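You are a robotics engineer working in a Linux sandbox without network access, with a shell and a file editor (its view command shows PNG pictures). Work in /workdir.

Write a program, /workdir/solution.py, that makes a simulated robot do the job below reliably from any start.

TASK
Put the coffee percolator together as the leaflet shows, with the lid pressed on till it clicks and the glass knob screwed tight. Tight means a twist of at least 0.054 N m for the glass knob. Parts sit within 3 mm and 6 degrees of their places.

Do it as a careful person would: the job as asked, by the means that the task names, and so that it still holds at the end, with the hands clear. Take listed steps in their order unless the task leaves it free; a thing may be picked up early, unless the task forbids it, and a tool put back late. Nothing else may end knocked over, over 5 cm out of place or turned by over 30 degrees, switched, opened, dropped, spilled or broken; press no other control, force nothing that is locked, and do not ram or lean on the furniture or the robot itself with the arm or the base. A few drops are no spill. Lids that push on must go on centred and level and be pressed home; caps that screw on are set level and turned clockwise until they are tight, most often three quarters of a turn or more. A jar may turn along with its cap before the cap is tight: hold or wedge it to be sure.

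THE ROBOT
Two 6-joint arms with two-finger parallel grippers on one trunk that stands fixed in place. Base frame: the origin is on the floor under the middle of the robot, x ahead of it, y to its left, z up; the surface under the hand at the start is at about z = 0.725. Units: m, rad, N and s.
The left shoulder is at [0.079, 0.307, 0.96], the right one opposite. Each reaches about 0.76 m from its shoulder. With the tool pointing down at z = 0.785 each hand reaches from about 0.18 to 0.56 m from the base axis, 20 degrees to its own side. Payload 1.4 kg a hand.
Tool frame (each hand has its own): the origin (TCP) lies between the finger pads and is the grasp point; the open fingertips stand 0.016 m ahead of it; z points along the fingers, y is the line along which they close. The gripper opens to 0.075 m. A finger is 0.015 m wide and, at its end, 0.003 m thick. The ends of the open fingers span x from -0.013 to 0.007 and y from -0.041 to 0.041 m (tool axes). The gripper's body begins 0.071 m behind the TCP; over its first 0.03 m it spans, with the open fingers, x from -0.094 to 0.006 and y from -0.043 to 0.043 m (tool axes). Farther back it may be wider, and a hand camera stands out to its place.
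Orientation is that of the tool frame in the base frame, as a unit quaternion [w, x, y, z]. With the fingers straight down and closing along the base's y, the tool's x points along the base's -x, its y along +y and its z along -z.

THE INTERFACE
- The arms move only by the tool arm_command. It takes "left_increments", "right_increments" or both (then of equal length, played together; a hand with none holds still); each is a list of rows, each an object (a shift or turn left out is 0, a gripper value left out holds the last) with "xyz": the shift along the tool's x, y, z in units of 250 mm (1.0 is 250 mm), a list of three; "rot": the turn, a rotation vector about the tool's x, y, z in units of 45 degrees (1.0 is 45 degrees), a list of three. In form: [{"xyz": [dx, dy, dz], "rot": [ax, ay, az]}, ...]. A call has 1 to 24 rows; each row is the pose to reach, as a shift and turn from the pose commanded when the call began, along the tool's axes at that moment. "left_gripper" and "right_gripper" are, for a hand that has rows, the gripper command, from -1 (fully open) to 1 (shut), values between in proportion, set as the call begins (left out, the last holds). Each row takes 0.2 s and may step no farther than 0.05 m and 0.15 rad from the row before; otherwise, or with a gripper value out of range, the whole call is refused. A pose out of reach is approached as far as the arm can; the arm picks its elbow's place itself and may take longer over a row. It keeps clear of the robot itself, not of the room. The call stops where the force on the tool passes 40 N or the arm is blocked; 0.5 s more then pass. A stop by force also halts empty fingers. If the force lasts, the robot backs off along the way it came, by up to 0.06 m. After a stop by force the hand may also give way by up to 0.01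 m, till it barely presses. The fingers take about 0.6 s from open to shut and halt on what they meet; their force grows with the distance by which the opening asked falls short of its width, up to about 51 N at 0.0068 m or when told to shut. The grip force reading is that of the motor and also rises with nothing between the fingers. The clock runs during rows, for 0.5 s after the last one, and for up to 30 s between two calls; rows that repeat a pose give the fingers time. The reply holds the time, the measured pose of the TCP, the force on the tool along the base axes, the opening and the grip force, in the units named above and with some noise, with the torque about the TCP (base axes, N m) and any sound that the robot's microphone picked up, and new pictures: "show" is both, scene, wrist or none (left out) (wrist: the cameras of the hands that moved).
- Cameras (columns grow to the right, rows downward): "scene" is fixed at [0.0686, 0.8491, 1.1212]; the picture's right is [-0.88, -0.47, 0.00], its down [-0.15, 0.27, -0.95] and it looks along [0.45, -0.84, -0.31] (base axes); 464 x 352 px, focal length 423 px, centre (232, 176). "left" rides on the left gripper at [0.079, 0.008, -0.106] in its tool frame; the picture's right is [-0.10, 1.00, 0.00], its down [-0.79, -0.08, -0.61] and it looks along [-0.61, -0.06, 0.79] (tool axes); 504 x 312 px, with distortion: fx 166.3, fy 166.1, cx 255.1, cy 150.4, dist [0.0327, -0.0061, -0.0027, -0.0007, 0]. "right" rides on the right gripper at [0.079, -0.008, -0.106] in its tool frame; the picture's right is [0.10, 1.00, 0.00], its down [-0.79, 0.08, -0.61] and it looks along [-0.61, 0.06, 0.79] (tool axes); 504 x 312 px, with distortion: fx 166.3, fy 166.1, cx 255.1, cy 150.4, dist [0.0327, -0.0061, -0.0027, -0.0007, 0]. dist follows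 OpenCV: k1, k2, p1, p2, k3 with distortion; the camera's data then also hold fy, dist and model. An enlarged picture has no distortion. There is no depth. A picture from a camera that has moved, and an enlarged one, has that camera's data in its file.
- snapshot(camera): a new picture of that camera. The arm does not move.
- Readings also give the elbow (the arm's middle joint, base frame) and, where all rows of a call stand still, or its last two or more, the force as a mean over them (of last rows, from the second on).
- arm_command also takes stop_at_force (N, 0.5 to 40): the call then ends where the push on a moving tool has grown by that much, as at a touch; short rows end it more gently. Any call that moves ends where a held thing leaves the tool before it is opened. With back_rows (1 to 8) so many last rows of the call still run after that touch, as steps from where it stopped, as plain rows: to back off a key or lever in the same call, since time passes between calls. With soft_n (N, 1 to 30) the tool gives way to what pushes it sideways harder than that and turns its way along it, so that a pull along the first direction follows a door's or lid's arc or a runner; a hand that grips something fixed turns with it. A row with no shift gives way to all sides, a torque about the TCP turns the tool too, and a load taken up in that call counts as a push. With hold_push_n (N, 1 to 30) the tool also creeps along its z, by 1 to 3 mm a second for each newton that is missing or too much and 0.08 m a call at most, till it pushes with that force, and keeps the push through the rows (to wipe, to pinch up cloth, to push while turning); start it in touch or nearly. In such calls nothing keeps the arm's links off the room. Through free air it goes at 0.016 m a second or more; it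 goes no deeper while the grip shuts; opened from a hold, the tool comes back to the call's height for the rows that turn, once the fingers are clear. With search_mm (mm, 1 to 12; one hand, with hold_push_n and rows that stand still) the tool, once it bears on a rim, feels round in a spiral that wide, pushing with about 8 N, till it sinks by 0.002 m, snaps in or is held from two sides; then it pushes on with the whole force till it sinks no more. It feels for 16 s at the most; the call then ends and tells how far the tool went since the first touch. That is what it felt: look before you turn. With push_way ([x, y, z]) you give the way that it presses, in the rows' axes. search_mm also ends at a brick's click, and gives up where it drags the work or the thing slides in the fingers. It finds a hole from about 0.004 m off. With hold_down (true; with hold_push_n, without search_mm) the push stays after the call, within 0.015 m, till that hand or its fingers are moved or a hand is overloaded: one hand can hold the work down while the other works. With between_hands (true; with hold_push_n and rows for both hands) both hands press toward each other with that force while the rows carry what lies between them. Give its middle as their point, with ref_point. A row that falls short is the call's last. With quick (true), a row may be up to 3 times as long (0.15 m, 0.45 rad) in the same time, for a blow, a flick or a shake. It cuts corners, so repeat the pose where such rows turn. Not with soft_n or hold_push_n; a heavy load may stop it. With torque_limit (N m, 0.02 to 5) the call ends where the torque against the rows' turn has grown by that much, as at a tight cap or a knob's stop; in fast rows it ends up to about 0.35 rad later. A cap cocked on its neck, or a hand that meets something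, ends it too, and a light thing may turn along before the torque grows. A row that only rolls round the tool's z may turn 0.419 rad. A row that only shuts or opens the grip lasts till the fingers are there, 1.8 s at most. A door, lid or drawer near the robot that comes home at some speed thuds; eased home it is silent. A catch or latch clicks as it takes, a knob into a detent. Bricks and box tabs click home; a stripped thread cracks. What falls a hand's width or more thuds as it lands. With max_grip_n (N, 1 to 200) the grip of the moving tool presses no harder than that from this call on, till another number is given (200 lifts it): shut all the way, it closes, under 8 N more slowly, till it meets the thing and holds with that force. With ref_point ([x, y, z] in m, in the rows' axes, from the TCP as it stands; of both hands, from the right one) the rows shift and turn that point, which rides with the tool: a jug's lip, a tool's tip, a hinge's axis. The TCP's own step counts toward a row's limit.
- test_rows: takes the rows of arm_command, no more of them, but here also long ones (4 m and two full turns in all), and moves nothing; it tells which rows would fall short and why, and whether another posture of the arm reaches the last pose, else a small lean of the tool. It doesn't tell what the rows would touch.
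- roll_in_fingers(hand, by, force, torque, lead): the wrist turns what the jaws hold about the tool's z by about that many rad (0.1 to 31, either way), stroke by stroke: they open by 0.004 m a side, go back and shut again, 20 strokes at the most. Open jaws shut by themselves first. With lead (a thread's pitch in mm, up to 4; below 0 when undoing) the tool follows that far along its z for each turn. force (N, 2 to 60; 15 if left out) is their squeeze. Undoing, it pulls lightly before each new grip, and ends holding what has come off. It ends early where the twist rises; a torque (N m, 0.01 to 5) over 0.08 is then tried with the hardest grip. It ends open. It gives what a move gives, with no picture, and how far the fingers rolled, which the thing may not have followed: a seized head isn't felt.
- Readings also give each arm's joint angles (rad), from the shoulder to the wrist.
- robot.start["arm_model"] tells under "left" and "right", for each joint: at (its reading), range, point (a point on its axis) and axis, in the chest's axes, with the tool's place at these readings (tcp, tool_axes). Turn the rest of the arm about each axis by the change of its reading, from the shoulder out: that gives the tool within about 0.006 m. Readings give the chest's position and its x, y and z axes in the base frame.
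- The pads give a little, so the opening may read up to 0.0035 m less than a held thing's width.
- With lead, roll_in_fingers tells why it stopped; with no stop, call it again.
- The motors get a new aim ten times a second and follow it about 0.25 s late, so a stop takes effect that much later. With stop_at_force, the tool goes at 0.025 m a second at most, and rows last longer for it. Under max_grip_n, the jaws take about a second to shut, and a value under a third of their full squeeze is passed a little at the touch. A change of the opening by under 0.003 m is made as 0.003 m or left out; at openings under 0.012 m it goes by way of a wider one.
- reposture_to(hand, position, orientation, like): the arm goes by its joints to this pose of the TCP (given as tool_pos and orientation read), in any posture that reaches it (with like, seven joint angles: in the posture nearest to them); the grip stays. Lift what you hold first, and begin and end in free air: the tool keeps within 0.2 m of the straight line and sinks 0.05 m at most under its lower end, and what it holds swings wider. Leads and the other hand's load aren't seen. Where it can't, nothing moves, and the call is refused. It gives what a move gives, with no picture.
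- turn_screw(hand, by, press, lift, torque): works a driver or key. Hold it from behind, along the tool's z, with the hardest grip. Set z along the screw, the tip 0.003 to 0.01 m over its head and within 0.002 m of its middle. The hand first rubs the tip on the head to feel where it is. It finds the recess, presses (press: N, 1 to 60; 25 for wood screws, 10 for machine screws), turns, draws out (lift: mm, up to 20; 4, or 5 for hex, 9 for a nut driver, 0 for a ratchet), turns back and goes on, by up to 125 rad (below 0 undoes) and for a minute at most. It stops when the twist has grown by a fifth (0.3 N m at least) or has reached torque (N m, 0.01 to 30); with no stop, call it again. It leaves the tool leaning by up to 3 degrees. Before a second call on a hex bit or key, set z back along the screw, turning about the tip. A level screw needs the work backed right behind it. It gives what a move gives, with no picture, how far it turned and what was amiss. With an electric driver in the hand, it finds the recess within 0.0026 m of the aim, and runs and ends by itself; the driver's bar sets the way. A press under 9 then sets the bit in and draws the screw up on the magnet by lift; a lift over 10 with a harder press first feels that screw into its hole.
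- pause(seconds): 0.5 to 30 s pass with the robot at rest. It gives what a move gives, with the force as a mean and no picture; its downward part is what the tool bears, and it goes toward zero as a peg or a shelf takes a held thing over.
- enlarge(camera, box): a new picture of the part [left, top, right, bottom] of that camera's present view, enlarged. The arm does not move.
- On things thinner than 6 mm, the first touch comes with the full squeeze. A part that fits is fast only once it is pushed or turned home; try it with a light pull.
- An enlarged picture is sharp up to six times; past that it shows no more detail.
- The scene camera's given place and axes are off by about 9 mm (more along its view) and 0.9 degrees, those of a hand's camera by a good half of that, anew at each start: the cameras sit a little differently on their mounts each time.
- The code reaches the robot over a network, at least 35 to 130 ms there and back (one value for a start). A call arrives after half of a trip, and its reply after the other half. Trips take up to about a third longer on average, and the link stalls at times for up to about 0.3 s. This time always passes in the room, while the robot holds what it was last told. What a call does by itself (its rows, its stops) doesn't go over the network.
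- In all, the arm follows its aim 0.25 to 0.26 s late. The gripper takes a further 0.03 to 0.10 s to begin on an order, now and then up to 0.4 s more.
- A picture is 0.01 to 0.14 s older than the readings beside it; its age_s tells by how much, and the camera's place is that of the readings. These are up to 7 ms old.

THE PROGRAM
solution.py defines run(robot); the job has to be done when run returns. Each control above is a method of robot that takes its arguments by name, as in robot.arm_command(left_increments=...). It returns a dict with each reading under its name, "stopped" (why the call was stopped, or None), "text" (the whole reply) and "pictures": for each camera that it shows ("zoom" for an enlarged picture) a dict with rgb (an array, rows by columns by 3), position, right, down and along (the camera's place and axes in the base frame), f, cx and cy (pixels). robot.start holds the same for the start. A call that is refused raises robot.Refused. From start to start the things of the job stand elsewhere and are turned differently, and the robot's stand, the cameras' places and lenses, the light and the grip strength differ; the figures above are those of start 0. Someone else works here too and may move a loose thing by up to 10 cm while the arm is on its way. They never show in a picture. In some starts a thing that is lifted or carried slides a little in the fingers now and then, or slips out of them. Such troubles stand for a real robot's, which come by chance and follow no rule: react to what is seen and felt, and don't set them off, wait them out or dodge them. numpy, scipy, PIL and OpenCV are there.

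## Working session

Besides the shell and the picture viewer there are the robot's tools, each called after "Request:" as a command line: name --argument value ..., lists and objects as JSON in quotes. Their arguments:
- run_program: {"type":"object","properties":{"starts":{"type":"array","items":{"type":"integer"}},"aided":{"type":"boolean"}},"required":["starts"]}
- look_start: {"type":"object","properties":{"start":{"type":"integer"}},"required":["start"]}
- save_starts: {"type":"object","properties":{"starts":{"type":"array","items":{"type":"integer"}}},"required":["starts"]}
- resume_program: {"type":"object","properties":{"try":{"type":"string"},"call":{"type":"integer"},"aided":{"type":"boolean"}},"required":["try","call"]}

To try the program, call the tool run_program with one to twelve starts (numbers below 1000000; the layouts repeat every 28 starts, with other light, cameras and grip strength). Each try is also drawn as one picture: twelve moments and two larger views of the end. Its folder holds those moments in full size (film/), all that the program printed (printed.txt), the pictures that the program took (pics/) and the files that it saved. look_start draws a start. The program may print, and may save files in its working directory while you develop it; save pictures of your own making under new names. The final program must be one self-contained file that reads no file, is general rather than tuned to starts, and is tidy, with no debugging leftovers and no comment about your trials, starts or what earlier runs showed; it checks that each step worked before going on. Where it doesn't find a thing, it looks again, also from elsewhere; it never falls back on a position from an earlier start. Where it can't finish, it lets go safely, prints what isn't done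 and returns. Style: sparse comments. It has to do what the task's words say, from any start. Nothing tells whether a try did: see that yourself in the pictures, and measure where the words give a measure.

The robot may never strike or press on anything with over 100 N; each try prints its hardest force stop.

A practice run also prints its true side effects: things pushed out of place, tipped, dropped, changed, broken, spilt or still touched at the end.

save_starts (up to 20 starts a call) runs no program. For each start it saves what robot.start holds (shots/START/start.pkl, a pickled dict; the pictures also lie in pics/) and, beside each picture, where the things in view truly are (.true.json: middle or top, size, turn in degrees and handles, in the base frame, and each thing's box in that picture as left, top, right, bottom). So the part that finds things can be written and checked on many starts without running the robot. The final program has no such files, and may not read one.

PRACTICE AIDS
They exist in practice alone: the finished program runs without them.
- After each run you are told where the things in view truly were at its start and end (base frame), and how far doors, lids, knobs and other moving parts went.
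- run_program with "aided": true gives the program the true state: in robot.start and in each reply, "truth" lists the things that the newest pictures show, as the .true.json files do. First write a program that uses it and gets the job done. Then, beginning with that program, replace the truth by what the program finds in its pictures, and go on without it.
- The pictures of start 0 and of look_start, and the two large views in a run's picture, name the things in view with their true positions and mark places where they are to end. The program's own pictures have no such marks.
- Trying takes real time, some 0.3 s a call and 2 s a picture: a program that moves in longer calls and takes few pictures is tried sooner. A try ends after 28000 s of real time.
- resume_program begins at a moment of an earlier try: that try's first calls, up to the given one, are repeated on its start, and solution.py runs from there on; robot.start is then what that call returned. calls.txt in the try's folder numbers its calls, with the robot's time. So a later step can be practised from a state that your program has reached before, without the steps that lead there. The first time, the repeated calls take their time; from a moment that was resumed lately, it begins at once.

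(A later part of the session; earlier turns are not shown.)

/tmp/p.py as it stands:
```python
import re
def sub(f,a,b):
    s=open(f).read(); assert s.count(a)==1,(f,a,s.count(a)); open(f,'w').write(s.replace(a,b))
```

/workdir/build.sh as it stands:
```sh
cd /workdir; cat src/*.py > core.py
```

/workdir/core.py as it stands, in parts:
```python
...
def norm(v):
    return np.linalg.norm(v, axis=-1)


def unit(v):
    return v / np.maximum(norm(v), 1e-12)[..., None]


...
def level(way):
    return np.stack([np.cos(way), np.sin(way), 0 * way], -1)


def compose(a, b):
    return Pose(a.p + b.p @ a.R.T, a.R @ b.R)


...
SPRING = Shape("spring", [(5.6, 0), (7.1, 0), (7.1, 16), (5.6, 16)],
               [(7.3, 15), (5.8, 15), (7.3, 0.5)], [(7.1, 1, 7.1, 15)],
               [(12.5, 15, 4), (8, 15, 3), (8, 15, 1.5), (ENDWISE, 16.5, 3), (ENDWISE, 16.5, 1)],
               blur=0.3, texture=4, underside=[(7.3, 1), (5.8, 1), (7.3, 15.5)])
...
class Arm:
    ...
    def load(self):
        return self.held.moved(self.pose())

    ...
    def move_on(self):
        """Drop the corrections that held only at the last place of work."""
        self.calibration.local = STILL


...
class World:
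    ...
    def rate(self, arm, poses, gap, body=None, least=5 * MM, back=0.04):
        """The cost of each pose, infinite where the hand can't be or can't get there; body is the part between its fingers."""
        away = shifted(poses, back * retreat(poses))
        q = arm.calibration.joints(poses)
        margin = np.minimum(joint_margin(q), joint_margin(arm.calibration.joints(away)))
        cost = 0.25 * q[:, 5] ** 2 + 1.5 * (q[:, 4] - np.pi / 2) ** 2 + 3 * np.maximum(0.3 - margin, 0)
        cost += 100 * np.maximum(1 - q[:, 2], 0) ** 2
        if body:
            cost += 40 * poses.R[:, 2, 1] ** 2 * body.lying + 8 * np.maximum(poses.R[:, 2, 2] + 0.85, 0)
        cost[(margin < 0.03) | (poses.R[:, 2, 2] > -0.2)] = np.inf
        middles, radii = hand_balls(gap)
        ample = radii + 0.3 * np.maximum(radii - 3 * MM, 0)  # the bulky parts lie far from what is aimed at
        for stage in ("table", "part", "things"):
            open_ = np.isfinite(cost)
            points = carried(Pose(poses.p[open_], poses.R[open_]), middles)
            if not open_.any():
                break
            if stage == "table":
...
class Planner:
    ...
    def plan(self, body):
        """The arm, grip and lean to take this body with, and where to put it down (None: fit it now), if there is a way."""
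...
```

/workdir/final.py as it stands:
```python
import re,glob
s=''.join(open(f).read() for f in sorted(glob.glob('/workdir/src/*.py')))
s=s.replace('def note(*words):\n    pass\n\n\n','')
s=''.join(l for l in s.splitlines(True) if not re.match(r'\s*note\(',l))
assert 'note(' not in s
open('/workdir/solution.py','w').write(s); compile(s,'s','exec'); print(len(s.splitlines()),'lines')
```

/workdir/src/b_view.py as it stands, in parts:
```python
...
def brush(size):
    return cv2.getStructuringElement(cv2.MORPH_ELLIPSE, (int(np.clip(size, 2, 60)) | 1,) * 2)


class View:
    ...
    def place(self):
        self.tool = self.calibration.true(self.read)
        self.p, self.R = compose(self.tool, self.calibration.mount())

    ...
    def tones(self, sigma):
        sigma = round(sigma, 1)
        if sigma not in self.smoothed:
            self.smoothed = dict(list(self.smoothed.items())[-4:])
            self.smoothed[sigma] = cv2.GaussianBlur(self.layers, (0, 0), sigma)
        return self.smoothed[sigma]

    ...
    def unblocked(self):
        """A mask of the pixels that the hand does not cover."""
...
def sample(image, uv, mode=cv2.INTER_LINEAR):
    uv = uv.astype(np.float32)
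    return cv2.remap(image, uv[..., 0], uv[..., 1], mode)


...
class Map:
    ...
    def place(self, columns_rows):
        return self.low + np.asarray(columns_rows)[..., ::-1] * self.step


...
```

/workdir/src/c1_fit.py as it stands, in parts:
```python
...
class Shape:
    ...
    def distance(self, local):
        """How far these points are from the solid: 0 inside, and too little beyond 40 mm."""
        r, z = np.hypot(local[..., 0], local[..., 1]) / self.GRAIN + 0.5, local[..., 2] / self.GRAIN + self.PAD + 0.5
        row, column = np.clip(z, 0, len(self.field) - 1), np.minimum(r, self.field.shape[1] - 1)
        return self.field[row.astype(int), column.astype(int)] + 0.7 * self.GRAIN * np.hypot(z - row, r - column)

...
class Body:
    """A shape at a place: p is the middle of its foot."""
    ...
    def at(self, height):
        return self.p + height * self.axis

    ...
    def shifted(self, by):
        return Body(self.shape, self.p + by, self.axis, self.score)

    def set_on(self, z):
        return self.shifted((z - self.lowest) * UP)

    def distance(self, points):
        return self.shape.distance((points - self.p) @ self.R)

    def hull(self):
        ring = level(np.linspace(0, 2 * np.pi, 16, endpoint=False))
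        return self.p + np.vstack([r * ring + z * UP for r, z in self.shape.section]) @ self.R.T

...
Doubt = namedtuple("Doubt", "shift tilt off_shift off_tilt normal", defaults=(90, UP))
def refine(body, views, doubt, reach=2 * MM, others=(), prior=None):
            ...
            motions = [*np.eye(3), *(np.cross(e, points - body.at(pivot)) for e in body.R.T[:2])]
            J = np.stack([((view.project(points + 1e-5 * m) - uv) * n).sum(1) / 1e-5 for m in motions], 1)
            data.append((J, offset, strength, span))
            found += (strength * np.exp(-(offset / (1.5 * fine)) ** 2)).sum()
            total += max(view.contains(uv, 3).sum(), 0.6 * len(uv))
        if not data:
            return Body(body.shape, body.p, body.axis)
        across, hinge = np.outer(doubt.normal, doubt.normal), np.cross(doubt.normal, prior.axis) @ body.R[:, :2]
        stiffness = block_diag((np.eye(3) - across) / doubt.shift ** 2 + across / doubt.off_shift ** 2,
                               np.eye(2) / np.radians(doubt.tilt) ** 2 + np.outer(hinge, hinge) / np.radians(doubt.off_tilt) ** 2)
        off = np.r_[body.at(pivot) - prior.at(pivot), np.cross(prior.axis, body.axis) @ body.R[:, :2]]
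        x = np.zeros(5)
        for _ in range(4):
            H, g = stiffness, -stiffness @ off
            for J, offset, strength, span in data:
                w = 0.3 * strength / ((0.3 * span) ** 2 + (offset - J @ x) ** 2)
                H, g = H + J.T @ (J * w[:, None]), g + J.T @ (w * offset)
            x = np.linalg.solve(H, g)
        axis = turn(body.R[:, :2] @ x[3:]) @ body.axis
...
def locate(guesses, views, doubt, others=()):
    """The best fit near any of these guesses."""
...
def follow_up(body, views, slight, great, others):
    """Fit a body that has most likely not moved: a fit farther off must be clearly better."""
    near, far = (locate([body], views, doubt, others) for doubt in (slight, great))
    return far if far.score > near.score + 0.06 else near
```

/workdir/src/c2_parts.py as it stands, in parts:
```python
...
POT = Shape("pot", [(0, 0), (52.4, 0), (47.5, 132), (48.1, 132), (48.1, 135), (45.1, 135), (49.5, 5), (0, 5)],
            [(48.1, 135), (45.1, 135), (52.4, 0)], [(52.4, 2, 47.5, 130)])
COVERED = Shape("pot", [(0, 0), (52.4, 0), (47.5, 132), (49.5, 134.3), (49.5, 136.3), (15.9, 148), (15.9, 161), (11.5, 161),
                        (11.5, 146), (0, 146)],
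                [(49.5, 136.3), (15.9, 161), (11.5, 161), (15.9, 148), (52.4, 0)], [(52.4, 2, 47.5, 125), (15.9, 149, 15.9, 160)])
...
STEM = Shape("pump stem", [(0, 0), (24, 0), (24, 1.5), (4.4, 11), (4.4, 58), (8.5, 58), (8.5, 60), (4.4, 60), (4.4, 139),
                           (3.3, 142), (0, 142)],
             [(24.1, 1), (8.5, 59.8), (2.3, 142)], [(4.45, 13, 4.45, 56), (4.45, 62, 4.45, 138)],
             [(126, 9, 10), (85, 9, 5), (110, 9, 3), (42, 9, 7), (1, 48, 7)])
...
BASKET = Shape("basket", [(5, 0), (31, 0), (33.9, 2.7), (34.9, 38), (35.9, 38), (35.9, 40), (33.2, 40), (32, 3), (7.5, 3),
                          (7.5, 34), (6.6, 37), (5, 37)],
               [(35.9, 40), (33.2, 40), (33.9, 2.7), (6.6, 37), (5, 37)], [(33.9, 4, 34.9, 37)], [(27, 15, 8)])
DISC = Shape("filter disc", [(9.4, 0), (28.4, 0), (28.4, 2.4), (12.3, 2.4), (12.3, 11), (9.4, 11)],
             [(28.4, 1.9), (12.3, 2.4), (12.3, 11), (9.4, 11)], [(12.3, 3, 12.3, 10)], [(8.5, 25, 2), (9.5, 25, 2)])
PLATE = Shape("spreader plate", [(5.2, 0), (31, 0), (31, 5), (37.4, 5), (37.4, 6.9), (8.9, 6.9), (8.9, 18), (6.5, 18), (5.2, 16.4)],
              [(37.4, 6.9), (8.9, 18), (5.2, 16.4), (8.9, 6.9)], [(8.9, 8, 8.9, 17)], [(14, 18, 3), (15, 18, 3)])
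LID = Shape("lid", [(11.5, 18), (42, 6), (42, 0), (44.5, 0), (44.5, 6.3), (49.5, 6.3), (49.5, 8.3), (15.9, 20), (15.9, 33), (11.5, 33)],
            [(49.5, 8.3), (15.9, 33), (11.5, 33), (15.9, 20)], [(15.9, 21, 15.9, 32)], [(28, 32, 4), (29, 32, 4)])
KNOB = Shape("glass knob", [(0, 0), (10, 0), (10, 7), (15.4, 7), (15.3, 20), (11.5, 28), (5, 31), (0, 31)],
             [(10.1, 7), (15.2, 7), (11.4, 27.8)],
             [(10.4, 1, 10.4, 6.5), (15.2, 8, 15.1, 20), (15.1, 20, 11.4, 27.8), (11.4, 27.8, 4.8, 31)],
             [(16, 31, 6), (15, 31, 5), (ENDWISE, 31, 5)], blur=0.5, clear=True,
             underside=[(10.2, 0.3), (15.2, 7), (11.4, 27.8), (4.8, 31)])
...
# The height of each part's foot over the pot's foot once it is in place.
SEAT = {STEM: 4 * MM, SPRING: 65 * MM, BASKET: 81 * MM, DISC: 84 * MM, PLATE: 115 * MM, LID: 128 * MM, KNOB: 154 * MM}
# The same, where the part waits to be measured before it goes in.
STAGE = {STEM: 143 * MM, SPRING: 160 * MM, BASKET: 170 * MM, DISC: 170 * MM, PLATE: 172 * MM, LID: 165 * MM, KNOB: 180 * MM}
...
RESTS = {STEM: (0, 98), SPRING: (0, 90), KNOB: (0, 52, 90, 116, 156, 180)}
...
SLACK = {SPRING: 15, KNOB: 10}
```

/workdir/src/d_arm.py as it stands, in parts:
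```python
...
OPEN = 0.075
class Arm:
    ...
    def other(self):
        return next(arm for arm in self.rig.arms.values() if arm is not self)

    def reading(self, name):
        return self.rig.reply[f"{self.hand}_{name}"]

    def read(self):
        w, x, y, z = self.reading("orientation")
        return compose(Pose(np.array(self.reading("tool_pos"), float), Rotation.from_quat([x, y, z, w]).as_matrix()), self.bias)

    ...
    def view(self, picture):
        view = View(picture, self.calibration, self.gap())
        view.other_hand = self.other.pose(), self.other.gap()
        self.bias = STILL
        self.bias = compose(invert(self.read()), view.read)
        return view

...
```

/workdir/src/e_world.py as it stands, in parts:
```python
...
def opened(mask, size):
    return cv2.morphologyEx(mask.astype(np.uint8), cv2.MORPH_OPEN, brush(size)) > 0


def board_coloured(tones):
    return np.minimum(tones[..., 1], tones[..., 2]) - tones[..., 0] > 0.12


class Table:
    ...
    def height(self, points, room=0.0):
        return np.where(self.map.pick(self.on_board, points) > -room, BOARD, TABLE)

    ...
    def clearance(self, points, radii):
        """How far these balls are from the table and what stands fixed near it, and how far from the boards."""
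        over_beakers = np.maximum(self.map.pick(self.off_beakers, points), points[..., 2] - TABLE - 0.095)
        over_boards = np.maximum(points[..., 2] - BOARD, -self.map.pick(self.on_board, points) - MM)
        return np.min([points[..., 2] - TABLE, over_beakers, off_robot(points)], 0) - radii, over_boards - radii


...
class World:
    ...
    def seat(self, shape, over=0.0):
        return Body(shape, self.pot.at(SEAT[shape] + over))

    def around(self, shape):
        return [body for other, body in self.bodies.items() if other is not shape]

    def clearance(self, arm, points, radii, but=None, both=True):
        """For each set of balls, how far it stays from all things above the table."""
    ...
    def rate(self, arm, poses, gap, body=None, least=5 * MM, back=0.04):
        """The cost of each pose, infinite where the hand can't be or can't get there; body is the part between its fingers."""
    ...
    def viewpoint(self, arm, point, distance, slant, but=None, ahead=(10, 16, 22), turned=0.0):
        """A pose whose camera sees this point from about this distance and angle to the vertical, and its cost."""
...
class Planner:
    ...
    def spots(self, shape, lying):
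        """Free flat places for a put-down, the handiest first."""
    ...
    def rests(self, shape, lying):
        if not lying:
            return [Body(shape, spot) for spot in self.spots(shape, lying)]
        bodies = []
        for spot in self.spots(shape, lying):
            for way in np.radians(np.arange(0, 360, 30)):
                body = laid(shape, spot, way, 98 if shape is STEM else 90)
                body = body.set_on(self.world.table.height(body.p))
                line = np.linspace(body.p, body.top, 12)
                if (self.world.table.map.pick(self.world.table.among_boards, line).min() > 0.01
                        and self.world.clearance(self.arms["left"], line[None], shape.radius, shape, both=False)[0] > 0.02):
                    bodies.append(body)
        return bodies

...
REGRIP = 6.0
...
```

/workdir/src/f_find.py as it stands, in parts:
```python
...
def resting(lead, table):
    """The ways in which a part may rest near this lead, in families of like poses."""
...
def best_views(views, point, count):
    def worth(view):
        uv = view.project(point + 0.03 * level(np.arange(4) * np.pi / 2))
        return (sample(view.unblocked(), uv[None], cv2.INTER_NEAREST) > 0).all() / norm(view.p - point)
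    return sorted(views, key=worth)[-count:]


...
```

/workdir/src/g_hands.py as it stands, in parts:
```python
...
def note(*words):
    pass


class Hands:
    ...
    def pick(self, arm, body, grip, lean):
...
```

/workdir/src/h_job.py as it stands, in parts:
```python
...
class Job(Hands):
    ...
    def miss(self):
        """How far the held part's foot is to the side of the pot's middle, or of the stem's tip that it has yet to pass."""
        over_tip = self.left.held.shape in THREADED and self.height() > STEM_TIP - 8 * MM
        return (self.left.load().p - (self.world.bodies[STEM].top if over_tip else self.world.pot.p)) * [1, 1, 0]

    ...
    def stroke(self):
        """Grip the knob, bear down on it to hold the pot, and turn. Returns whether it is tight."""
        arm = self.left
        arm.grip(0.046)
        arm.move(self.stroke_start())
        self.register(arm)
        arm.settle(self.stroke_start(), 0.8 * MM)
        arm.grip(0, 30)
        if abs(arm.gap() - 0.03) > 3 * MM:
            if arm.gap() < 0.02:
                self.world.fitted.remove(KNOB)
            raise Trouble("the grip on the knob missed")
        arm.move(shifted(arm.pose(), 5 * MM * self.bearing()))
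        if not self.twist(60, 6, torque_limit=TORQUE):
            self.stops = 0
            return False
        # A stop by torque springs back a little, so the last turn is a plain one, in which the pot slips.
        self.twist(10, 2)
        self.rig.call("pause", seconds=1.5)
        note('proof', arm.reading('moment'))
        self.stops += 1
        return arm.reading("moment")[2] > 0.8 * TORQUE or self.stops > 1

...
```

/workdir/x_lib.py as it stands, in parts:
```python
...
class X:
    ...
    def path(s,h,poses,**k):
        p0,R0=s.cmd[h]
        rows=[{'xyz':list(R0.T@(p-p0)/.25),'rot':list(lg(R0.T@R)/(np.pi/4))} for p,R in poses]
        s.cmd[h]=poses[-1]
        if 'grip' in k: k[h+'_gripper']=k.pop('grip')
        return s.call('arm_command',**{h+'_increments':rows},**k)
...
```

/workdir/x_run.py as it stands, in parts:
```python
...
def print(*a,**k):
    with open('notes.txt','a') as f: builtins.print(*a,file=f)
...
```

View /tmp/m.png

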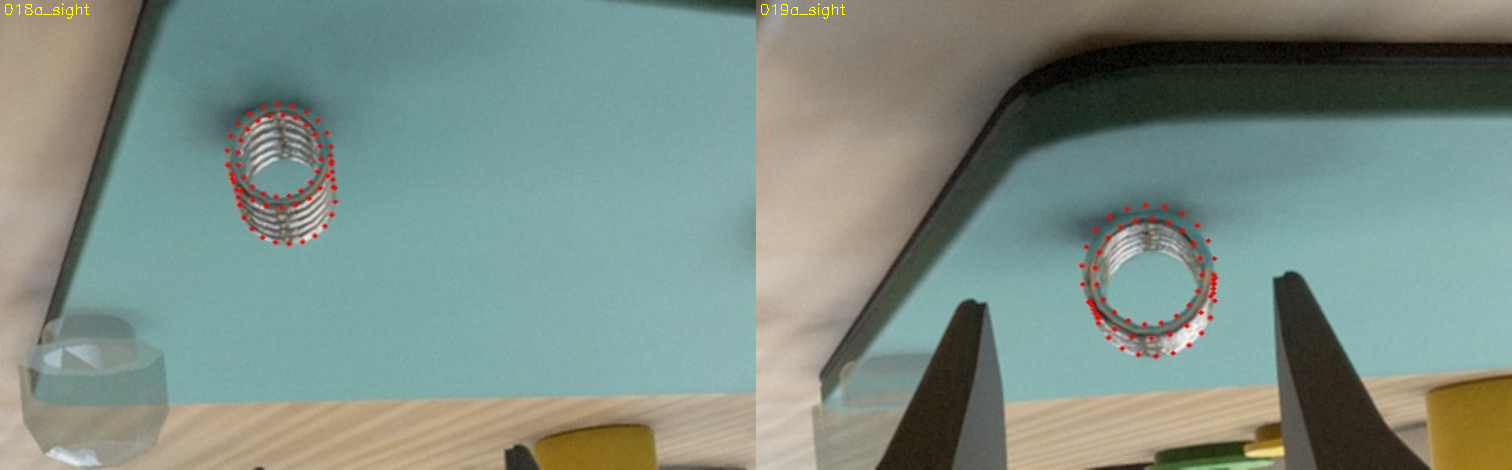

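```bash
cd /workdir && cat > /tmp/e.py <<'EOF'
import sys; sys.path.insert(0,'/tmp')
from p import sub
sub('src/e_world.py','''        cost[(margin < 0.03)''','''            cost += 30 * np.maximum(poses.R[:, 2, 2] + 0.78, 0) * (body.shape is SPRING)  # seen end-on, its distance is unsure
        cost[(margin < 0.03)''')
EOF
python3 /tmp/e.py; ./build.sh; cat > x_q8.py <<'EOF'
from x_run import *
from core import *
P=builtins.print
for run,ck in (('032_start123','T133'),('032_start123','T252'),('032_start123','T880'),('032_start95','T285')):
    J,_=pickle.load(open(f'runs/{run}/ck_{ck}.pkl','rb')); W=J.world; J.planner.misses=[]; W.squeeze=0.
    b=W.bodies.get(SPRING) or J.right.taken
    for a in J.arms: a.move_on(); a.held=None
    for k in range(1 if ck!='T252' else 2):
        t=time.time()
        body,arm,g,l,pl=J.planner.plan(b); P(run,ck,arm.hand,g,l,pl.p,pl.axis,'%.0fs'%(time.time()-t),flush=True); J.planner.misses.append((arm.hand,g,l))
EOF
export OMP_NUM_THREADS=1; timeout 200 python3 x_q8.py; python3 final.py; awk 'length>120{print FILENAME":"FNR": "length}' src/*.py | wc -l;  awk 'length>120{print FILENAME":"FNR":"$0}' src/*.py; python3 -m pyflakes solution.py 2>&1 | head
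```

```text
032_start123 T133 right 4 -180 [ 0.372  -0.0549  0.7321] [-0.5    0.866  0.   ] 9s
032_start123 T252 left 0 -50 [0.384 0.032 0.725] [0. 0. 1.] 3s
032_start123 T252 right 0 -55 [ 0.368 -0.128  0.733] [0. 0. 1.] 3s
032_start123 T880 left 0 -55 [0.384 0.032 0.725] [0. 0. 1.] 3s
032_start95 T285 right 0 -50 [ 0.368 -0.032  0.725] [0. 0. 1.] 3s
2058 lines
58
src/b_view.py:65:        contrast = cv2.morphologyEx(grey, cv2.MORPH_CLOSE, brush(size)) - cv2.morphologyEx(grey, cv2.MORPH_OPEN, brush(size))
src/b_view.py:182:        way = unit((p[first, :2] - spots[0]) / (p[first, 2:] - TABLE) - (p[second, :2] - spots[0]) / (p[second, 2:] - TABLE))
src/c1_fit.py:13:        self.section, self.circles, self.walls, self.grips = (np.array(v, float) * MM for v in (section, circles, walls, grips))
src/c1_fit.py:15:        air = np.ones((int(self.height / self.GRAIN) + 2 * self.PAD, int(self.radius / self.GRAIN) + self.PAD), np.uint8)
src/c1_fit.py:155:    strength = here ** 2 / (here ** 2 + (0.5 * skew + 0.013 ** 2 if faint else 0.03 ** 2)) * ((here >= before) & (here > after))
src/c1_fit.py:190:                               np.eye(2) / np.radians(doubt.tilt) ** 2 + np.outer(hinge, hinge) / np.radians(doubt.off_tilt) ** 2)
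src/c1_fit.py:226:    detail = cv2.GaussianBlur(np.abs(grey - cv2.GaussianBlur(grey, (0, 0), max(0.5 * MM / pixel, 1.4))), (0, 0), 0.6 * MM / pixel)
src/c1_fit.py:234:    return min(striped[apart == 0].mean() / 0.65, 1) ** 2 * (1 - 0.8 * striped[bore].sum() / (bore.sum() + 5)) * max(1 - 2 * askew, 0.2)
src/c1_fit.py:249:        scores = sum((sweep(v, f, *o, shifts) for v, f, o in zip(views, fields, outlines) if len(o[0]) > 8), 0 * shifts[:, 0])
src/c1b_mount.py:7:                  [(6.7, 0.1, 16), (6.7, 2.9, 16), (6.7, 5, 4), (6.7, 7.75, -11.25), (6.7, 13.5, -25), (6.7, 18.9, -38)])
src/c2_parts.py:9:COVERED = Shape("pot", [(0, 0), (52.4, 0), (47.5, 132), (49.5, 134.3), (49.5, 136.3), (15.9, 148), (15.9, 161), (11.5, 161),
src/c2_parts.py:11:                [(49.5, 136.3), (15.9, 161), (11.5, 161), (15.9, 148), (52.4, 0)], [(52.4, 2, 47.5, 125), (15.9, 149, 15.9, 160)])
src/c2_parts.py:14:STEM = Shape("pump stem", [(0, 0), (24, 0), (24, 1.5), (4.4, 11), (4.4, 58), (8.5, 58), (8.5, 60), (4.4, 60), (4.4, 139),
src/c2_parts.py:22:BASKET = Shape("basket", [(5, 0), (31, 0), (33.9, 2.7), (34.9, 38), (35.9, 38), (35.9, 40), (33.2, 40), (32, 3), (7.5, 3),
src/c2_parts.py:27:PLATE = Shape("spreader plate", [(5.2, 0), (31, 0), (31, 5), (37.4, 5), (37.4, 6.9), (8.9, 6.9), (8.9, 18), (6.5, 18), (5.2, 16.4)],
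src/c2_parts.py:29:LID = Shape("lid", [(11.5, 18), (42, 6), (42, 0), (44.5, 0), (44.5, 6.3), (49.5, 6.3), (49.5, 8.3), (15.9, 20), (15.9, 33), (11.5, 33)],
src/c2_parts.py:44:STAGE = {STEM: 143 * MM, SPRING: 160 * MM, BASKET: 170 * MM, DISC: 170 * MM, PLATE: 172 * MM, LID: 165 * MM, KNOB: 180 * MM}
src/d_arm.py:28:        return compose(Pose(np.array(self.reading("tool_pos"), float), Rotation.from_quat([x, y, z, w]).as_matrix()), self.bias)
src/d_arm.py:150:            paths = {arm: arm.joint_path(inverse(arm.hand, arm.read()), arm.calibration.joints(goal)) for arm, goal in goals.items()}
src/d_arm.py:152:            rows = {f"{arm.hand}_increments": arm.rows((path + path[-1:] * n)[:min(n, 24)]) for arm, path in paths.items()}
src/e_world.py:47:        drawn = cv2.blur(np.abs(cv2.blur(green, (3, 3)) - cv2.blur(green, (13, 13))) * opened(pale, 15), (41, 41)) > 0.015
src/e_world.py:63:        wrong = (self.map.pick(self.on_board, patch.points(BOARD)[seen] + shifts[:, None]) > 0) != board_coloured(sample(view.tones(2), uv))[seen]
src/e_world.py:85:    return np.minimum(np.maximum(x - 0.175, z - 0.86), np.hypot(x - SHOULDER["left"][0], np.abs(y) - SHOULDER["left"][1]) - 0.05)
src/e_world.py:149:            seen = (sample(view.unblocked(), uv, cv2.INTER_NEAREST) > 0) & (Body(COVERED, self.pot.p).distance(rays) > 0).all(2)
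src/e_world.py:178:        """The cost of each pose, infinite where the hand can't be or can't get there; body is the part between its fingers."""
src/e_world.py:186:            cost += 30 * np.maximum(poses.R[:, 2, 2] + 0.78, 0) * (body.shape is SPRING)  # seen end-on, its distance is unsure
src/e_world.py:197:                cost[open_] += np.where((free < MM) | (off_boards < -4 * MM), np.inf, 1500 * np.maximum(1.5 * MM - off_boards, 0))
src/e_world.py:198:                cost[open_] += 100 * np.maximum(self.table.map.pick(self.table.leaflet_top, points) + radii - points[..., 2], 0).max(-1)
src/e_world.py:205:                    free = [self.clearance(arm, points + rise * UP, ample, body.shape, both=False) for rise in (0, 0.05)]
src/e_world.py:219:            return np.minimum(self.clearance(arm, points, radii, but), np.min(self.table.clearance(points, radii), (0, -1)))
src/e_world.py:225:                q = arm.calibration.joints(Pose(pose.p + rise * UP + aside + inward, np.tile(pose.R, (len(inward), 1, 1))))
src/e_world.py:250:        rays = (R @ np.stack([-np.sin(np.radians(aheads)), 0 * aheads, np.cos(np.radians(aheads))], -1)[..., None])[..., 0]
src/e_world.py:252:        cost = self.rate(arm, poses, OPEN, least=0.02, back=0) + ((pitches + aheads - slant) / 12) ** 2 + 0.5 * (ways - turned) ** 2
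src/e_world.py:334:        flat = np.minimum(table.map.pick(table.among_boards, points), np.abs(table.map.pick(table.on_board, points))) > size
src/e_world.py:336:        free = self.world.clearance(self.arms["left"], points[:, None] + [[0, 0, 0.005], [0, 0, 0.1]], 0.0, shape, both=False)
src/e_world.py:338:        cost = 30 * np.maximum(shape.radius + 0.07 - free, 0) + 8 * np.maximum(reach[0] - 0.42, 0) + 10 * np.maximum(0.3 - reach[0], 0)
src/e_world.py:353:                        and self.world.clearance(self.arms["left"], line[None], shape.radius, shape, both=False)[0] > 0.02):
src/e_world.py:358:        """The arm, grip and lean to take this body with, and where to put it down (None: fit it now), if there is a way."""
src/e_world.py:363:        tables = [{hand: self.costs(arm, end, step=5 if end.lying else 15) for hand, arm in self.arms.items()} for end in ends]
src/e_world.py:373:            loose = [{hand: np.min([np.roll(c, k, 1) + abs(k) for k in range(-slack, slack + 1)], 0) for hand, c in t.items()} for t in tables]
src/e_world.py:376:                onward = {hand: np.min([np.full_like(goal["left"], np.inf)] + [t[hand] + c + REGRIP for t, c in zip(loose, rest_cost)][len(ends):], 0)
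src/e_world.py:378:                rest_cost = np.minimum(rest_cost, [min(np.min(t[hand] + onward[hand]) for hand in HANDS) for t in tables])
src/f_find.py:58:        layers += [excess(-np.ptp(tones, axis=2), *size) + 0.3 * (excess(grey, *size) + excess(-grey, *size)) for size in sizes]
src/f_find.py:92:        return [[Body(shape, spot)] + [Body(shape, spot + 2 * MM * UP, UP + 0.2 * level(way)) for way in np.arange(6) * np.pi / 3]]
src/f_find.py:111:    layers = {shape: np.where(allowed, layer.ravel(), -1) for shape, layer in likelihoods(world, views, enlarged).items()
src/f_find.py:116:    pot = max((locate([body], best_views(views, body.top, 4), Doubt(8 * MM, 0.1, 0.1 * MM)) for body in pots), key=lambda body: body.score)
src/f_find.py:131:            bodies = [locate(sum(resting(body, table), []), best_views(views, body.p, 2), Doubt(0.012, 3, 2 * MM), world.around(shape))
src/g_hands.py:120:        error = min(((points[:, 2] - radii - self.world.table.height(points, room)).min() for room in (-5 * MM, 5 * MM)), key=abs)
src/g_hands.py:151:        if any(norm((other.middle - body.middle)[:2]) < other.shape.radius for other in self.world.around(shape) if other.shape not in RESTS):
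src/g_hands.py:191:            seen = follow_up(body, [view], doubt, doubt._replace(off_shift=2 * MM + 0.6 * shift), self.world.around(shape))
src/g_hands.py:230:            slid = [guess.shifted(d * down) for d in np.arange(0, np.clip(guess.hull()[:, 2].max() - tip[2], MM, 0.03), 6 * MM)]
src/g_hands.py:260:        leaning = [Body(shape, place.p, place.axis + np.tan(np.radians(tilt)) * place.R @ level(way)).set_on(place.lowest)
src/h_job.py:34:            goal, _ = self.world.viewpoint(self.right, self.world.pot.at(0.15), 0.31, 64, POT, ahead=(14, 20), turned=0.15)
src/h_job.py:59:        """How far the held part's foot is to the side of the pot's middle, or of the stem's tip that it has yet to pass."""
src/h_job.py:88:            if norm(self.miss()) < tolerance + 0.1 * MM * k and abs(self.height() - height) < 2 * MM and arm.load().tilt < 2:
src/h_job.py:114:            if self.height() < limit and norm(self.miss()) < 4.5 * MM and arm.load().tilt < (8 if arm.held.shape is SPRING else 4):
src/h_job.py:169:        guesses = [self.world.seat(shape, over) for over in np.arange(0, STAGE[shape] - SEAT[shape], 8 * MM)[:1 if shape is STEM else 9]]
src/h_job.py:170:        body = locate(guesses, views, Doubt({STEM: 3, SPRING: 0.6}.get(shape, 1.5) * MM, 3, 3 * MM), self.world.around(shape))
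python3.13: No module named pyflakes
```

```bash
cd /workdir && cp -r src v/src_before_wrap && cat > /tmp/e.py <<'EOF'
import sys; sys.path.insert(0,'/tmp')
from p import sub
sub('src/b_view.py','''        contrast = cv2.morphologyEx(grey, cv2.MORPH_CLOSE, brush(size)) - cv2.morphologyEx(grey, cv2.MORPH_OPEN, brush(size))
        view.layers, view.smoothed = np.dstack([self.layers, np.clip(contrast, 0.2, 0.8)]), {}
''','''        light, dark = (cv2.morphologyEx(grey, kind, brush(size)) for kind in (cv2.MORPH_CLOSE, cv2.MORPH_OPEN))
        view.layers, view.smoothed = np.dstack([self.layers, np.clip(light - dark, 0.2, 0.8)]), {}
''')
sub('src/b_view.py','''        way = unit((p[first, :2] - spots[0]) / (p[first, 2:] - TABLE) - (p[second, :2] - spots[0]) / (p[second, 2:] - TABLE))
''','''        way = unit(np.subtract(*((p[index, :2] - spots[0]) / (p[index, 2:] - TABLE) for index in (first, second))))
''')
sub('src/c1_fit.py','''        self.section, self.circles, self.walls, self.grips = (np.array(v, float) * MM for v in (section, circles, walls, grips))
''','''        self.section, self.circles, self.walls = (np.array(v, float) * MM for v in (section, circles, walls))
        self.grips = np.array(grips, float) * MM
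''')
sub('src/c1_fit.py','''        air = np.ones((int(self.height / self.GRAIN) + 2 * self.PAD, int(self.radius / self.GRAIN) + self.PAD), np.uint8)
''','''        rows, columns = int(self.height / self.GRAIN), int(self.radius / self.GRAIN)
        air = np.ones((rows + 2 * self.PAD, columns + self.PAD), np.uint8)
''')
sub('src/c1_fit.py','''    strength = here ** 2 / (here ** 2 + (0.5 * skew + 0.013 ** 2 if faint else 0.03 ** 2)) * ((here >= before) & (here > after))
''','''    noise = 0.5 * skew + 0.013 ** 2 if faint else 0.03 ** 2
    strength = here ** 2 / (here ** 2 + noise) * ((here >= before) & (here > after))
''')
sub('src/c1_fit.py','''        stiffness = block_diag((np.eye(3) - across) / doubt.shift ** 2 + across / doubt.off_shift ** 2,
                               np.eye(2) / np.radians(doubt.tilt) ** 2 + np.outer(hinge, hinge) / np.radians(doubt.off_tilt) ** 2)
''','''        tilt, off_tilt = np.radians([doubt.tilt, doubt.off_tilt])
        stiffness = block_diag((np.eye(3) - across) / doubt.shift ** 2 + across / doubt.off_shift ** 2,
                               np.eye(2) / tilt ** 2 + np.outer(hinge, hinge) / off_tilt ** 2)
''')
sub('src/c1_fit.py','''    detail = cv2.GaussianBlur(np.abs(grey - cv2.GaussianBlur(grey, (0, 0), max(0.5 * MM / pixel, 1.4))), (0, 0), 0.6 * MM / pixel)
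''','''    detail = np.abs(grey - cv2.GaussianBlur(grey, (0, 0), max(0.5 * MM / pixel, 1.4)))
    detail = cv2.GaussianBlur(detail, (0, 0), 0.6 * MM / pixel)
''')
sub('src/c1_fit.py','''    return min(striped[apart == 0].mean() / 0.65, 1) ** 2 * (1 - 0.8 * striped[bore].sum() / (bore.sum() + 5)) * max(1 - 2 * askew, 0.2)
''','''    covered, clear = min(striped[apart == 0].mean() / 0.65, 1), 1 - 0.8 * striped[bore].sum() / (bore.sum() + 5)
    return covered ** 2 * clear * max(1 - 2 * askew, 0.2)
''')
sub('src/c2_parts.py','''STAGE = {STEM: 143 * MM, SPRING: 160 * MM, BASKET: 170 * MM, DISC: 170 * MM, PLATE: 172 * MM, LID: 165 * MM, KNOB: 180 * MM}''',
'''STAGE = {STEM: 0.143, SPRING: 0.16, BASKET: 0.17, DISC: 0.17, PLATE: 0.172, LID: 0.165, KNOB: 0.18}''')
sub('src/c2_parts.py','''SEAT = {STEM: 4 * MM, SPRING: 65 * MM, BASKET: 81 * MM, DISC: 84 * MM, PLATE: 115 * MM, LID: 128 * MM, KNOB: 154 * MM}''',
'''SEAT = {STEM: 0.004, SPRING: 0.065, BASKET: 0.081, DISC: 0.084, PLATE: 0.115, LID: 0.128, KNOB: 0.154}''')
sub('src/d_arm.py','''        return compose(Pose(np.array(self.reading("tool_pos"), float), Rotation.from_quat([x, y, z, w]).as_matrix()), self.bias)
''','''        R = Rotation.from_quat([x, y, z, w]).as_matrix()
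        return compose(Pose(np.array(self.reading("tool_pos"), float), R), self.bias)
''')
sub('src/e_world.py','''        drawn = cv2.blur(np.abs(cv2.blur(green, (3, 3)) - cv2.blur(green, (13, 13))) * opened(pale, 15), (41, 41)) > 0.015
''','''        detail = np.abs(cv2.blur(green, (3, 3)) - cv2.blur(green, (13, 13)))
        drawn = cv2.blur(detail * opened(pale, 15), (41, 41)) > 0.015
''')
sub('src/e_world.py','''        wrong = (self.map.pick(self.on_board, patch.points(BOARD)[seen] + shifts[:, None]) > 0) != board_coloured(sample(view.tones(2), uv))[seen]
''','''        mapped = self.map.pick(self.on_board, patch.points(BOARD)[seen] + shifts[:, None]) > 0
        wrong = mapped != board_coloured(sample(view.tones(2), uv))[seen]
''')
sub('src/e_world.py','''    return np.minimum(np.maximum(x - 0.175, z - 0.86), np.hypot(x - SHOULDER["left"][0], np.abs(y) - SHOULDER["left"][1]) - 0.05)
''','''    off_bases = np.hypot(x - SHOULDER["left"][0], np.abs(y) - SHOULDER["left"][1]) - 0.05
    return np.minimum(np.maximum(x - 0.175, z - 0.86), off_bases)
''')
sub('src/e_world.py','''            seen = (sample(view.unblocked(), uv, cv2.INTER_NEAREST) > 0) & (Body(COVERED, self.pot.p).distance(rays) > 0).all(2)
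''','''            seen = sample(view.unblocked(), uv, cv2.INTER_NEAREST) > 0
            seen &= (Body(COVERED, self.pot.p).distance(rays) > 0).all(2)
''')
sub('src/e_world.py','''"""The cost of each pose, infinite where the hand can't be or can't get there; body is the part between its fingers."""''',
'''"""The cost of each pose, infinite where the hand can't be or get to; body is the part between its fingers."""''')
sub('src/e_world.py','''            cost += 30 * np.maximum(poses.R[:, 2, 2] + 0.78, 0) * (body.shape is SPRING)  # seen end-on, its distance is unsure
''','''            cost += 30 * np.maximum(poses.R[:, 2, 2] + 0.78, 0) * (body.shape is SPRING)  # hard to range end-on
''')
sub('src/e_world.py','''                cost[open_] += np.where((free < MM) | (off_boards < -4 * MM), np.inf, 1500 * np.maximum(1.5 * MM - off_boards, 0))
                cost[open_] += 100 * np.maximum(self.table.map.pick(self.table.leaflet_top, points) + radii - points[..., 2], 0).max(-1)
''','''                in_leaflet = (self.table.map.pick(self.table.leaflet_top, points) + radii - points[..., 2]).max(-1)
                cost[open_] += np.where((free < MM) | (off_boards < -4 * MM), np.inf, 0)
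                cost[open_] += 1500 * np.maximum(1.5 * MM - off_boards, 0) + 100 * np.maximum(in_leaflet, 0)
''')
sub('src/e_world.py','''        rays = (R @ np.stack([-np.sin(np.radians(aheads)), 0 * aheads, np.cos(np.radians(aheads))], -1)[..., None])[..., 0]
''','''        rays = R[..., 2] * np.cos(np.radians(aheads))[:, None] - R[..., 0] * np.sin(np.radians(aheads))[:, None]
''')
sub('src/e_world.py','''        cost = self.rate(arm, poses, OPEN, least=0.02, back=0) + ((pitches + aheads - slant) / 12) ** 2 + 0.5 * (ways - turned) ** 2
''','''        cost = self.rate(arm, poses, OPEN, least=0.02, back=0)
        cost += ((pitches + aheads - slant) / 12) ** 2 + 0.5 * (ways - turned) ** 2
''')
sub('src/e_world.py','''        flat = np.minimum(table.map.pick(table.among_boards, points), np.abs(table.map.pick(table.on_board, points))) > size
        points = points[flat]
        free = self.world.clearance(self.arms["left"], points[:, None] + [[0, 0, 0.005], [0, 0, 0.1]], 0.0, shape, both=False)
''','''        points = points[table.map.pick(np.minimum(table.among_boards, np.abs(table.on_board)), points) > size]
        columns = points[:, None] + [[0, 0, 0.005], [0, 0, 0.1]]
        free = self.world.clearance(self.arms["left"], columns, 0.0, shape, both=False)
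''')
sub('src/e_world.py','''        cost = 30 * np.maximum(shape.radius + 0.07 - free, 0) + 8 * np.maximum(reach[0] - 0.42, 0) + 10 * np.maximum(0.3 - reach[0], 0)
''','''        cost = 30 * np.maximum(shape.radius + 0.07 - free, 0)
        cost += 8 * np.maximum(reach[0] - 0.42, 0) + 10 * np.maximum(0.3 - reach[0], 0)
''')
sub('src/e_world.py','''                if (self.world.table.map.pick(self.world.table.among_boards, line).min() > 0.01
                        and self.world.clearance(self.arms["left"], line[None], shape.radius, shape, both=False)[0] > 0.02):
''','''                free = self.world.clearance(self.arms["left"], line[None], shape.radius, shape, both=False)[0]
                if free > 0.02 and self.world.table.map.pick(self.world.table.among_boards, line).min() > 0.01:
''')
sub('src/e_world.py','''"""The arm, grip and lean to take this body with, and where to put it down (None: fit it now), if there is a way."""''',
'''"""The arm, grip and lean to take this body with and where to put it down (None: fit it now), or None."""''')
sub('src/e_world.py','''                onward = {hand: np.min([np.full_like(goal["left"], np.inf)] + [t[hand] + c + REGRIP for t, c in zip(loose, rest_cost)][len(ends):], 0)
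                          for hand in HANDS}
                rest_cost = np.minimum(rest_cost, [min(np.min(t[hand] + onward[hand]) for hand in HANDS) for t in tables])
''','''                later = list(zip(loose, rest_cost))[len(ends):]
                onward = {hand: np.min([t[hand] + c + REGRIP for t, c in later] or [np.inf], 0) for hand in HANDS}
                by_regrip = [min(np.min(t[hand] + onward[hand]) for hand in HANDS) for t in tables]
                rest_cost = np.minimum(rest_cost, by_regrip)
''')
sub('src/f_find.py','''        return [[Body(shape, spot)] + [Body(shape, spot + 2 * MM * UP, UP + 0.2 * level(way)) for way in np.arange(6) * np.pi / 3]]
''','''        propped = [Body(shape, spot + 2 * MM * UP, UP + 0.2 * level(way)) for way in np.arange(6) * np.pi / 3]
        return [[Body(shape, spot), *propped]]
''')
sub('src/f_find.py','''    pot = max((locate([body], best_views(views, body.top, 4), Doubt(8 * MM, 0.1, 0.1 * MM)) for body in pots), key=lambda body: body.score)
''','''    pots = [locate([body], best_views(views, body.top, 4), Doubt(8 * MM, 0.1, 0.1 * MM)) for body in pots]
    pot = max(pots, key=lambda body: body.score)
''')
sub('src/f_find.py','''            bodies = [locate(sum(resting(body, table), []), best_views(views, body.p, 2), Doubt(0.012, 3, 2 * MM), world.around(shape))
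                      for body in bodies]
''','''            bodies = [locate(sum(resting(body, table), []), best_views(views, body.p, 2), Doubt(0.012, 3, 2 * MM),
                             world.around(shape)) for body in bodies]
''')
sub('src/g_hands.py','''        error = min(((points[:, 2] - radii - self.world.table.height(points, room)).min() for room in (-5 * MM, 5 * MM)), key=abs)
''','''        grounds = [self.world.table.height(points, room) for room in (-5 * MM, 5 * MM)]
        error = min(((points[:, 2] - radii - ground).min() for ground in grounds), key=abs)
''')
sub('src/g_hands.py','''        if any(norm((other.middle - body.middle)[:2]) < other.shape.radius for other in self.world.around(shape) if other.shape not in RESTS):
''','''        large = [other for other in self.world.around(shape) if other.shape not in RESTS]
        if any(norm((other.middle - body.middle)[:2]) < other.shape.radius for other in large):
''')
sub('src/g_hands.py','''            seen = follow_up(body, [view], doubt, doubt._replace(off_shift=2 * MM + 0.6 * shift), self.world.around(shape))
''','''            greater = doubt._replace(off_shift=2 * MM + 0.6 * shift)
            seen = follow_up(body, [view], doubt, greater, self.world.around(shape))
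''')
sub('src/g_hands.py','''            slid = [guess.shifted(d * down) for d in np.arange(0, np.clip(guess.hull()[:, 2].max() - tip[2], MM, 0.03), 6 * MM)]
''','''            overlap = np.clip(guess.hull()[:, 2].max() - tip[2], MM, 0.03)
            slid = [guess.shifted(d * down) for d in np.arange(0, overlap, 6 * MM)]
''')
sub('src/g_hands.py','''        leaning = [Body(shape, place.p, place.axis + np.tan(np.radians(tilt)) * place.R @ level(way)).set_on(place.lowest)
                   for tilt in range(5, SLACK.get(shape, 0) + 6, 5) for way in np.arange(12) * np.pi / 6]
''','''        slopes = np.tan(np.radians(np.arange(5, SLACK.get(shape, 0) + 6, 5)))
        leaning = [Body(shape, place.p, place.axis + slope * place.R @ level(way)).set_on(place.lowest)
                   for slope in slopes for way in np.arange(12) * np.pi / 6]
''')
sub('src/h_job.py','''            goal, _ = self.world.viewpoint(self.right, self.world.pot.at(0.15), 0.31, 64, POT, ahead=(14, 20), turned=0.15)
''','''            mouth = self.world.pot.at(0.15)
            goal, _ = self.world.viewpoint(self.right, mouth, 0.31, 64, POT, ahead=(14, 20), turned=0.15)
''')
sub('src/h_job.py','''"""How far the held part's foot is to the side of the pot's middle, or of the stem's tip that it has yet to pass."""''',
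'''"""How far the held part's foot is off the pot's middle, or off the stem's tip that it has yet to pass."""''')
sub('src/h_job.py','''            if norm(self.miss()) < tolerance + 0.1 * MM * k and abs(self.height() - height) < 2 * MM and arm.load().tilt < 2:
''','''            centred = norm(self.miss()) < tolerance + 0.1 * MM * k
            if centred and abs(self.height() - height) < 2 * MM and arm.load().tilt < 2:
''')
sub('src/h_job.py','''            if self.height() < limit and norm(self.miss()) < 4.5 * MM and arm.load().tilt < (8 if arm.held.shape is SPRING else 4):
''','''            upright = arm.load().tilt < (8 if arm.held.shape is SPRING else 4)
            if upright and self.height() < limit and norm(self.miss()) < 4.5 * MM:
''')
sub('src/h_job.py','''        guesses = [self.world.seat(shape, over) for over in np.arange(0, STAGE[shape] - SEAT[shape], 8 * MM)[:1 if shape is STEM else 9]]
        body = locate(guesses, views, Doubt({STEM: 3, SPRING: 0.6}.get(shape, 1.5) * MM, 3, 3 * MM), self.world.around(shape))
''','''        heights = np.arange(0, STAGE[shape] - SEAT[shape], 8 * MM)[:1 if shape is STEM else 9]
        guesses = [self.world.seat(shape, over) for over in heights]
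        doubt = Doubt({STEM: 3, SPRING: 0.6}.get(shape, 1.5) * MM, 3, 3 * MM)
        body = locate(guesses, views, doubt, self.world.around(shape))
''')
sub('src/h_job.py','''        self.world.fitted.remove(KNOB)''','''        self.world.fitted.remove(KNOB)''') if False else None
EOF
python3 /tmp/e.py; cat > /tmp/wrap.py <<'EOF'
import ast,glob,re
for f in sorted(glob.glob('/workdir/src/*.py')):
    s=open(f).read(); out=[]; lines=s.split('\n'); stack=[]
    for l in lines:
        cands=[]; q=None; st=list(stack)
        for i,c in enumerate(l):
            if q: q=None if c==q else q; continue
            if c=='#': break
            if c=='"': q=c
            elif c in '([{': st.append(i+1)
            elif c in ')]}' and st: st.pop()
            elif c==' ' and st and i<=120 and i>55:
                kind=0 if l.startswith(' for ',i) or l.startswith(' if ',i) else 1 if l[i-1]==',' else None
                if kind is not None and st[-1]+len(l)-i<=121: cands.append((len(st),kind,-i,st[-1]))
        if len(l)>120 and cands and 'note(' not in l:
            d,k,i,col=min(cands); i=-i; a,b=l[:i],' '*col+l[i+1:]; out+=[a,b]; print(a); print(b)
            l2=[a,b]
        else: out.append(l); l2=[l]
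        for x in l2:
            q=None
            if x.strip().startswith('"""') or x.strip().endswith('"""'): continue
            for i,c in enumerate(x):
                if q: q=None if c==q else q; continue
                if c=='#': break
                if c=='"': q=c
                elif c in '([{': stack.append(i+1)
                elif c in ')]}' and stack: stack.pop()
    t='\n'.join(out)
    assert ast.dump(ast.parse(s))==ast.dump(ast.parse(t)),f
    open(f,'w').write(t)
EOF
python3 /tmp/wrap.py; awk 'length>120{print FILENAME":"FNR":"$0}' src/*.py
```

```text
        scores = sum((sweep(v, f, *o, shifts) for v, f, o in zip(views, fields, outlines) if len(o[0]) > 8),
                     0 * shifts[:, 0])
                  [(6.7, 0.1, 16), (6.7, 2.9, 16), (6.7, 5, 4), (6.7, 7.75, -11.25), (6.7, 13.5, -25),
                   (6.7, 18.9, -38)])
COVERED = Shape("pot", [(0, 0), (52.4, 0), (47.5, 132), (49.5, 134.3), (49.5, 136.3), (15.9, 148), (15.9, 161),
                        (11.5, 161),
                [(49.5, 136.3), (15.9, 161), (11.5, 161), (15.9, 148), (52.4, 0)],
                [(52.4, 2, 47.5, 125), (15.9, 149, 15.9, 160)])
STEM = Shape("pump stem", [(0, 0), (24, 0), (24, 1.5), (4.4, 11), (4.4, 58), (8.5, 58), (8.5, 60), (4.4, 60),
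                           (4.4, 139),
BASKET = Shape("basket", [(5, 0), (31, 0), (33.9, 2.7), (34.9, 38), (35.9, 38), (35.9, 40), (33.2, 40), (32, 3),
                          (7.5, 3),
PLATE = Shape("spreader plate", [(5.2, 0), (31, 0), (31, 5), (37.4, 5), (37.4, 6.9), (8.9, 6.9), (8.9, 18), (6.5, 18),
                                 (5.2, 16.4)],
LID = Shape("lid", [(11.5, 18), (42, 6), (42, 0), (44.5, 0), (44.5, 6.3), (49.5, 6.3), (49.5, 8.3), (15.9, 20),
                    (15.9, 33), (11.5, 33)],
            paths = {arm: arm.joint_path(inverse(arm.hand, arm.read()), arm.calibration.joints(goal))
                     for arm, goal in goals.items()}
            rows = {f"{arm.hand}_increments": arm.rows((path + path[-1:] * n)[:min(n, 24)])
                    for arm, path in paths.items()}
                    free = [self.clearance(arm, points + rise * UP, ample, body.shape, both=False)
                            for rise in (0, 0.05)]
            return np.minimum(self.clearance(arm, points, radii, but),
                              np.min(self.table.clearance(points, radii), (0, -1)))
                q = arm.calibration.joints(Pose(pose.p + rise * UP + aside + inward,
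                                                np.tile(pose.R, (len(inward), 1, 1))))
        tables = [{hand: self.costs(arm, end, step=5 if end.lying else 15) for hand, arm in self.arms.items()}
                  for end in ends]
            loose = [{hand: np.min([np.roll(c, k, 1) + abs(k) for k in range(-slack, slack + 1)], 0)
                      for hand, c in t.items()} for t in tables]
        layers += [excess(-np.ptp(tones, axis=2), *size) + 0.3 * (excess(grey, *size) + excess(-grey, *size))
                   for size in sizes]
    layers = {shape: np.where(allowed, layer.ravel(), -1)
              for shape, layer in likelihoods(world, views, enlarged).items()Traceback (most recent call last):
  File "/tmp/wrap.py", line 29, in <module>
    assert ast.dump(ast.parse(s))==ast.dump(ast.parse(t)),f
                    ~~~~~~~~~^^^
    return compile(source, filename, mode, flags,
                   _feature_version=feature_version, optimize=optimize)
  File "<unknown>", line 2
    def persist(self, step, *arguments):
IndentationError: unexpected indent
```

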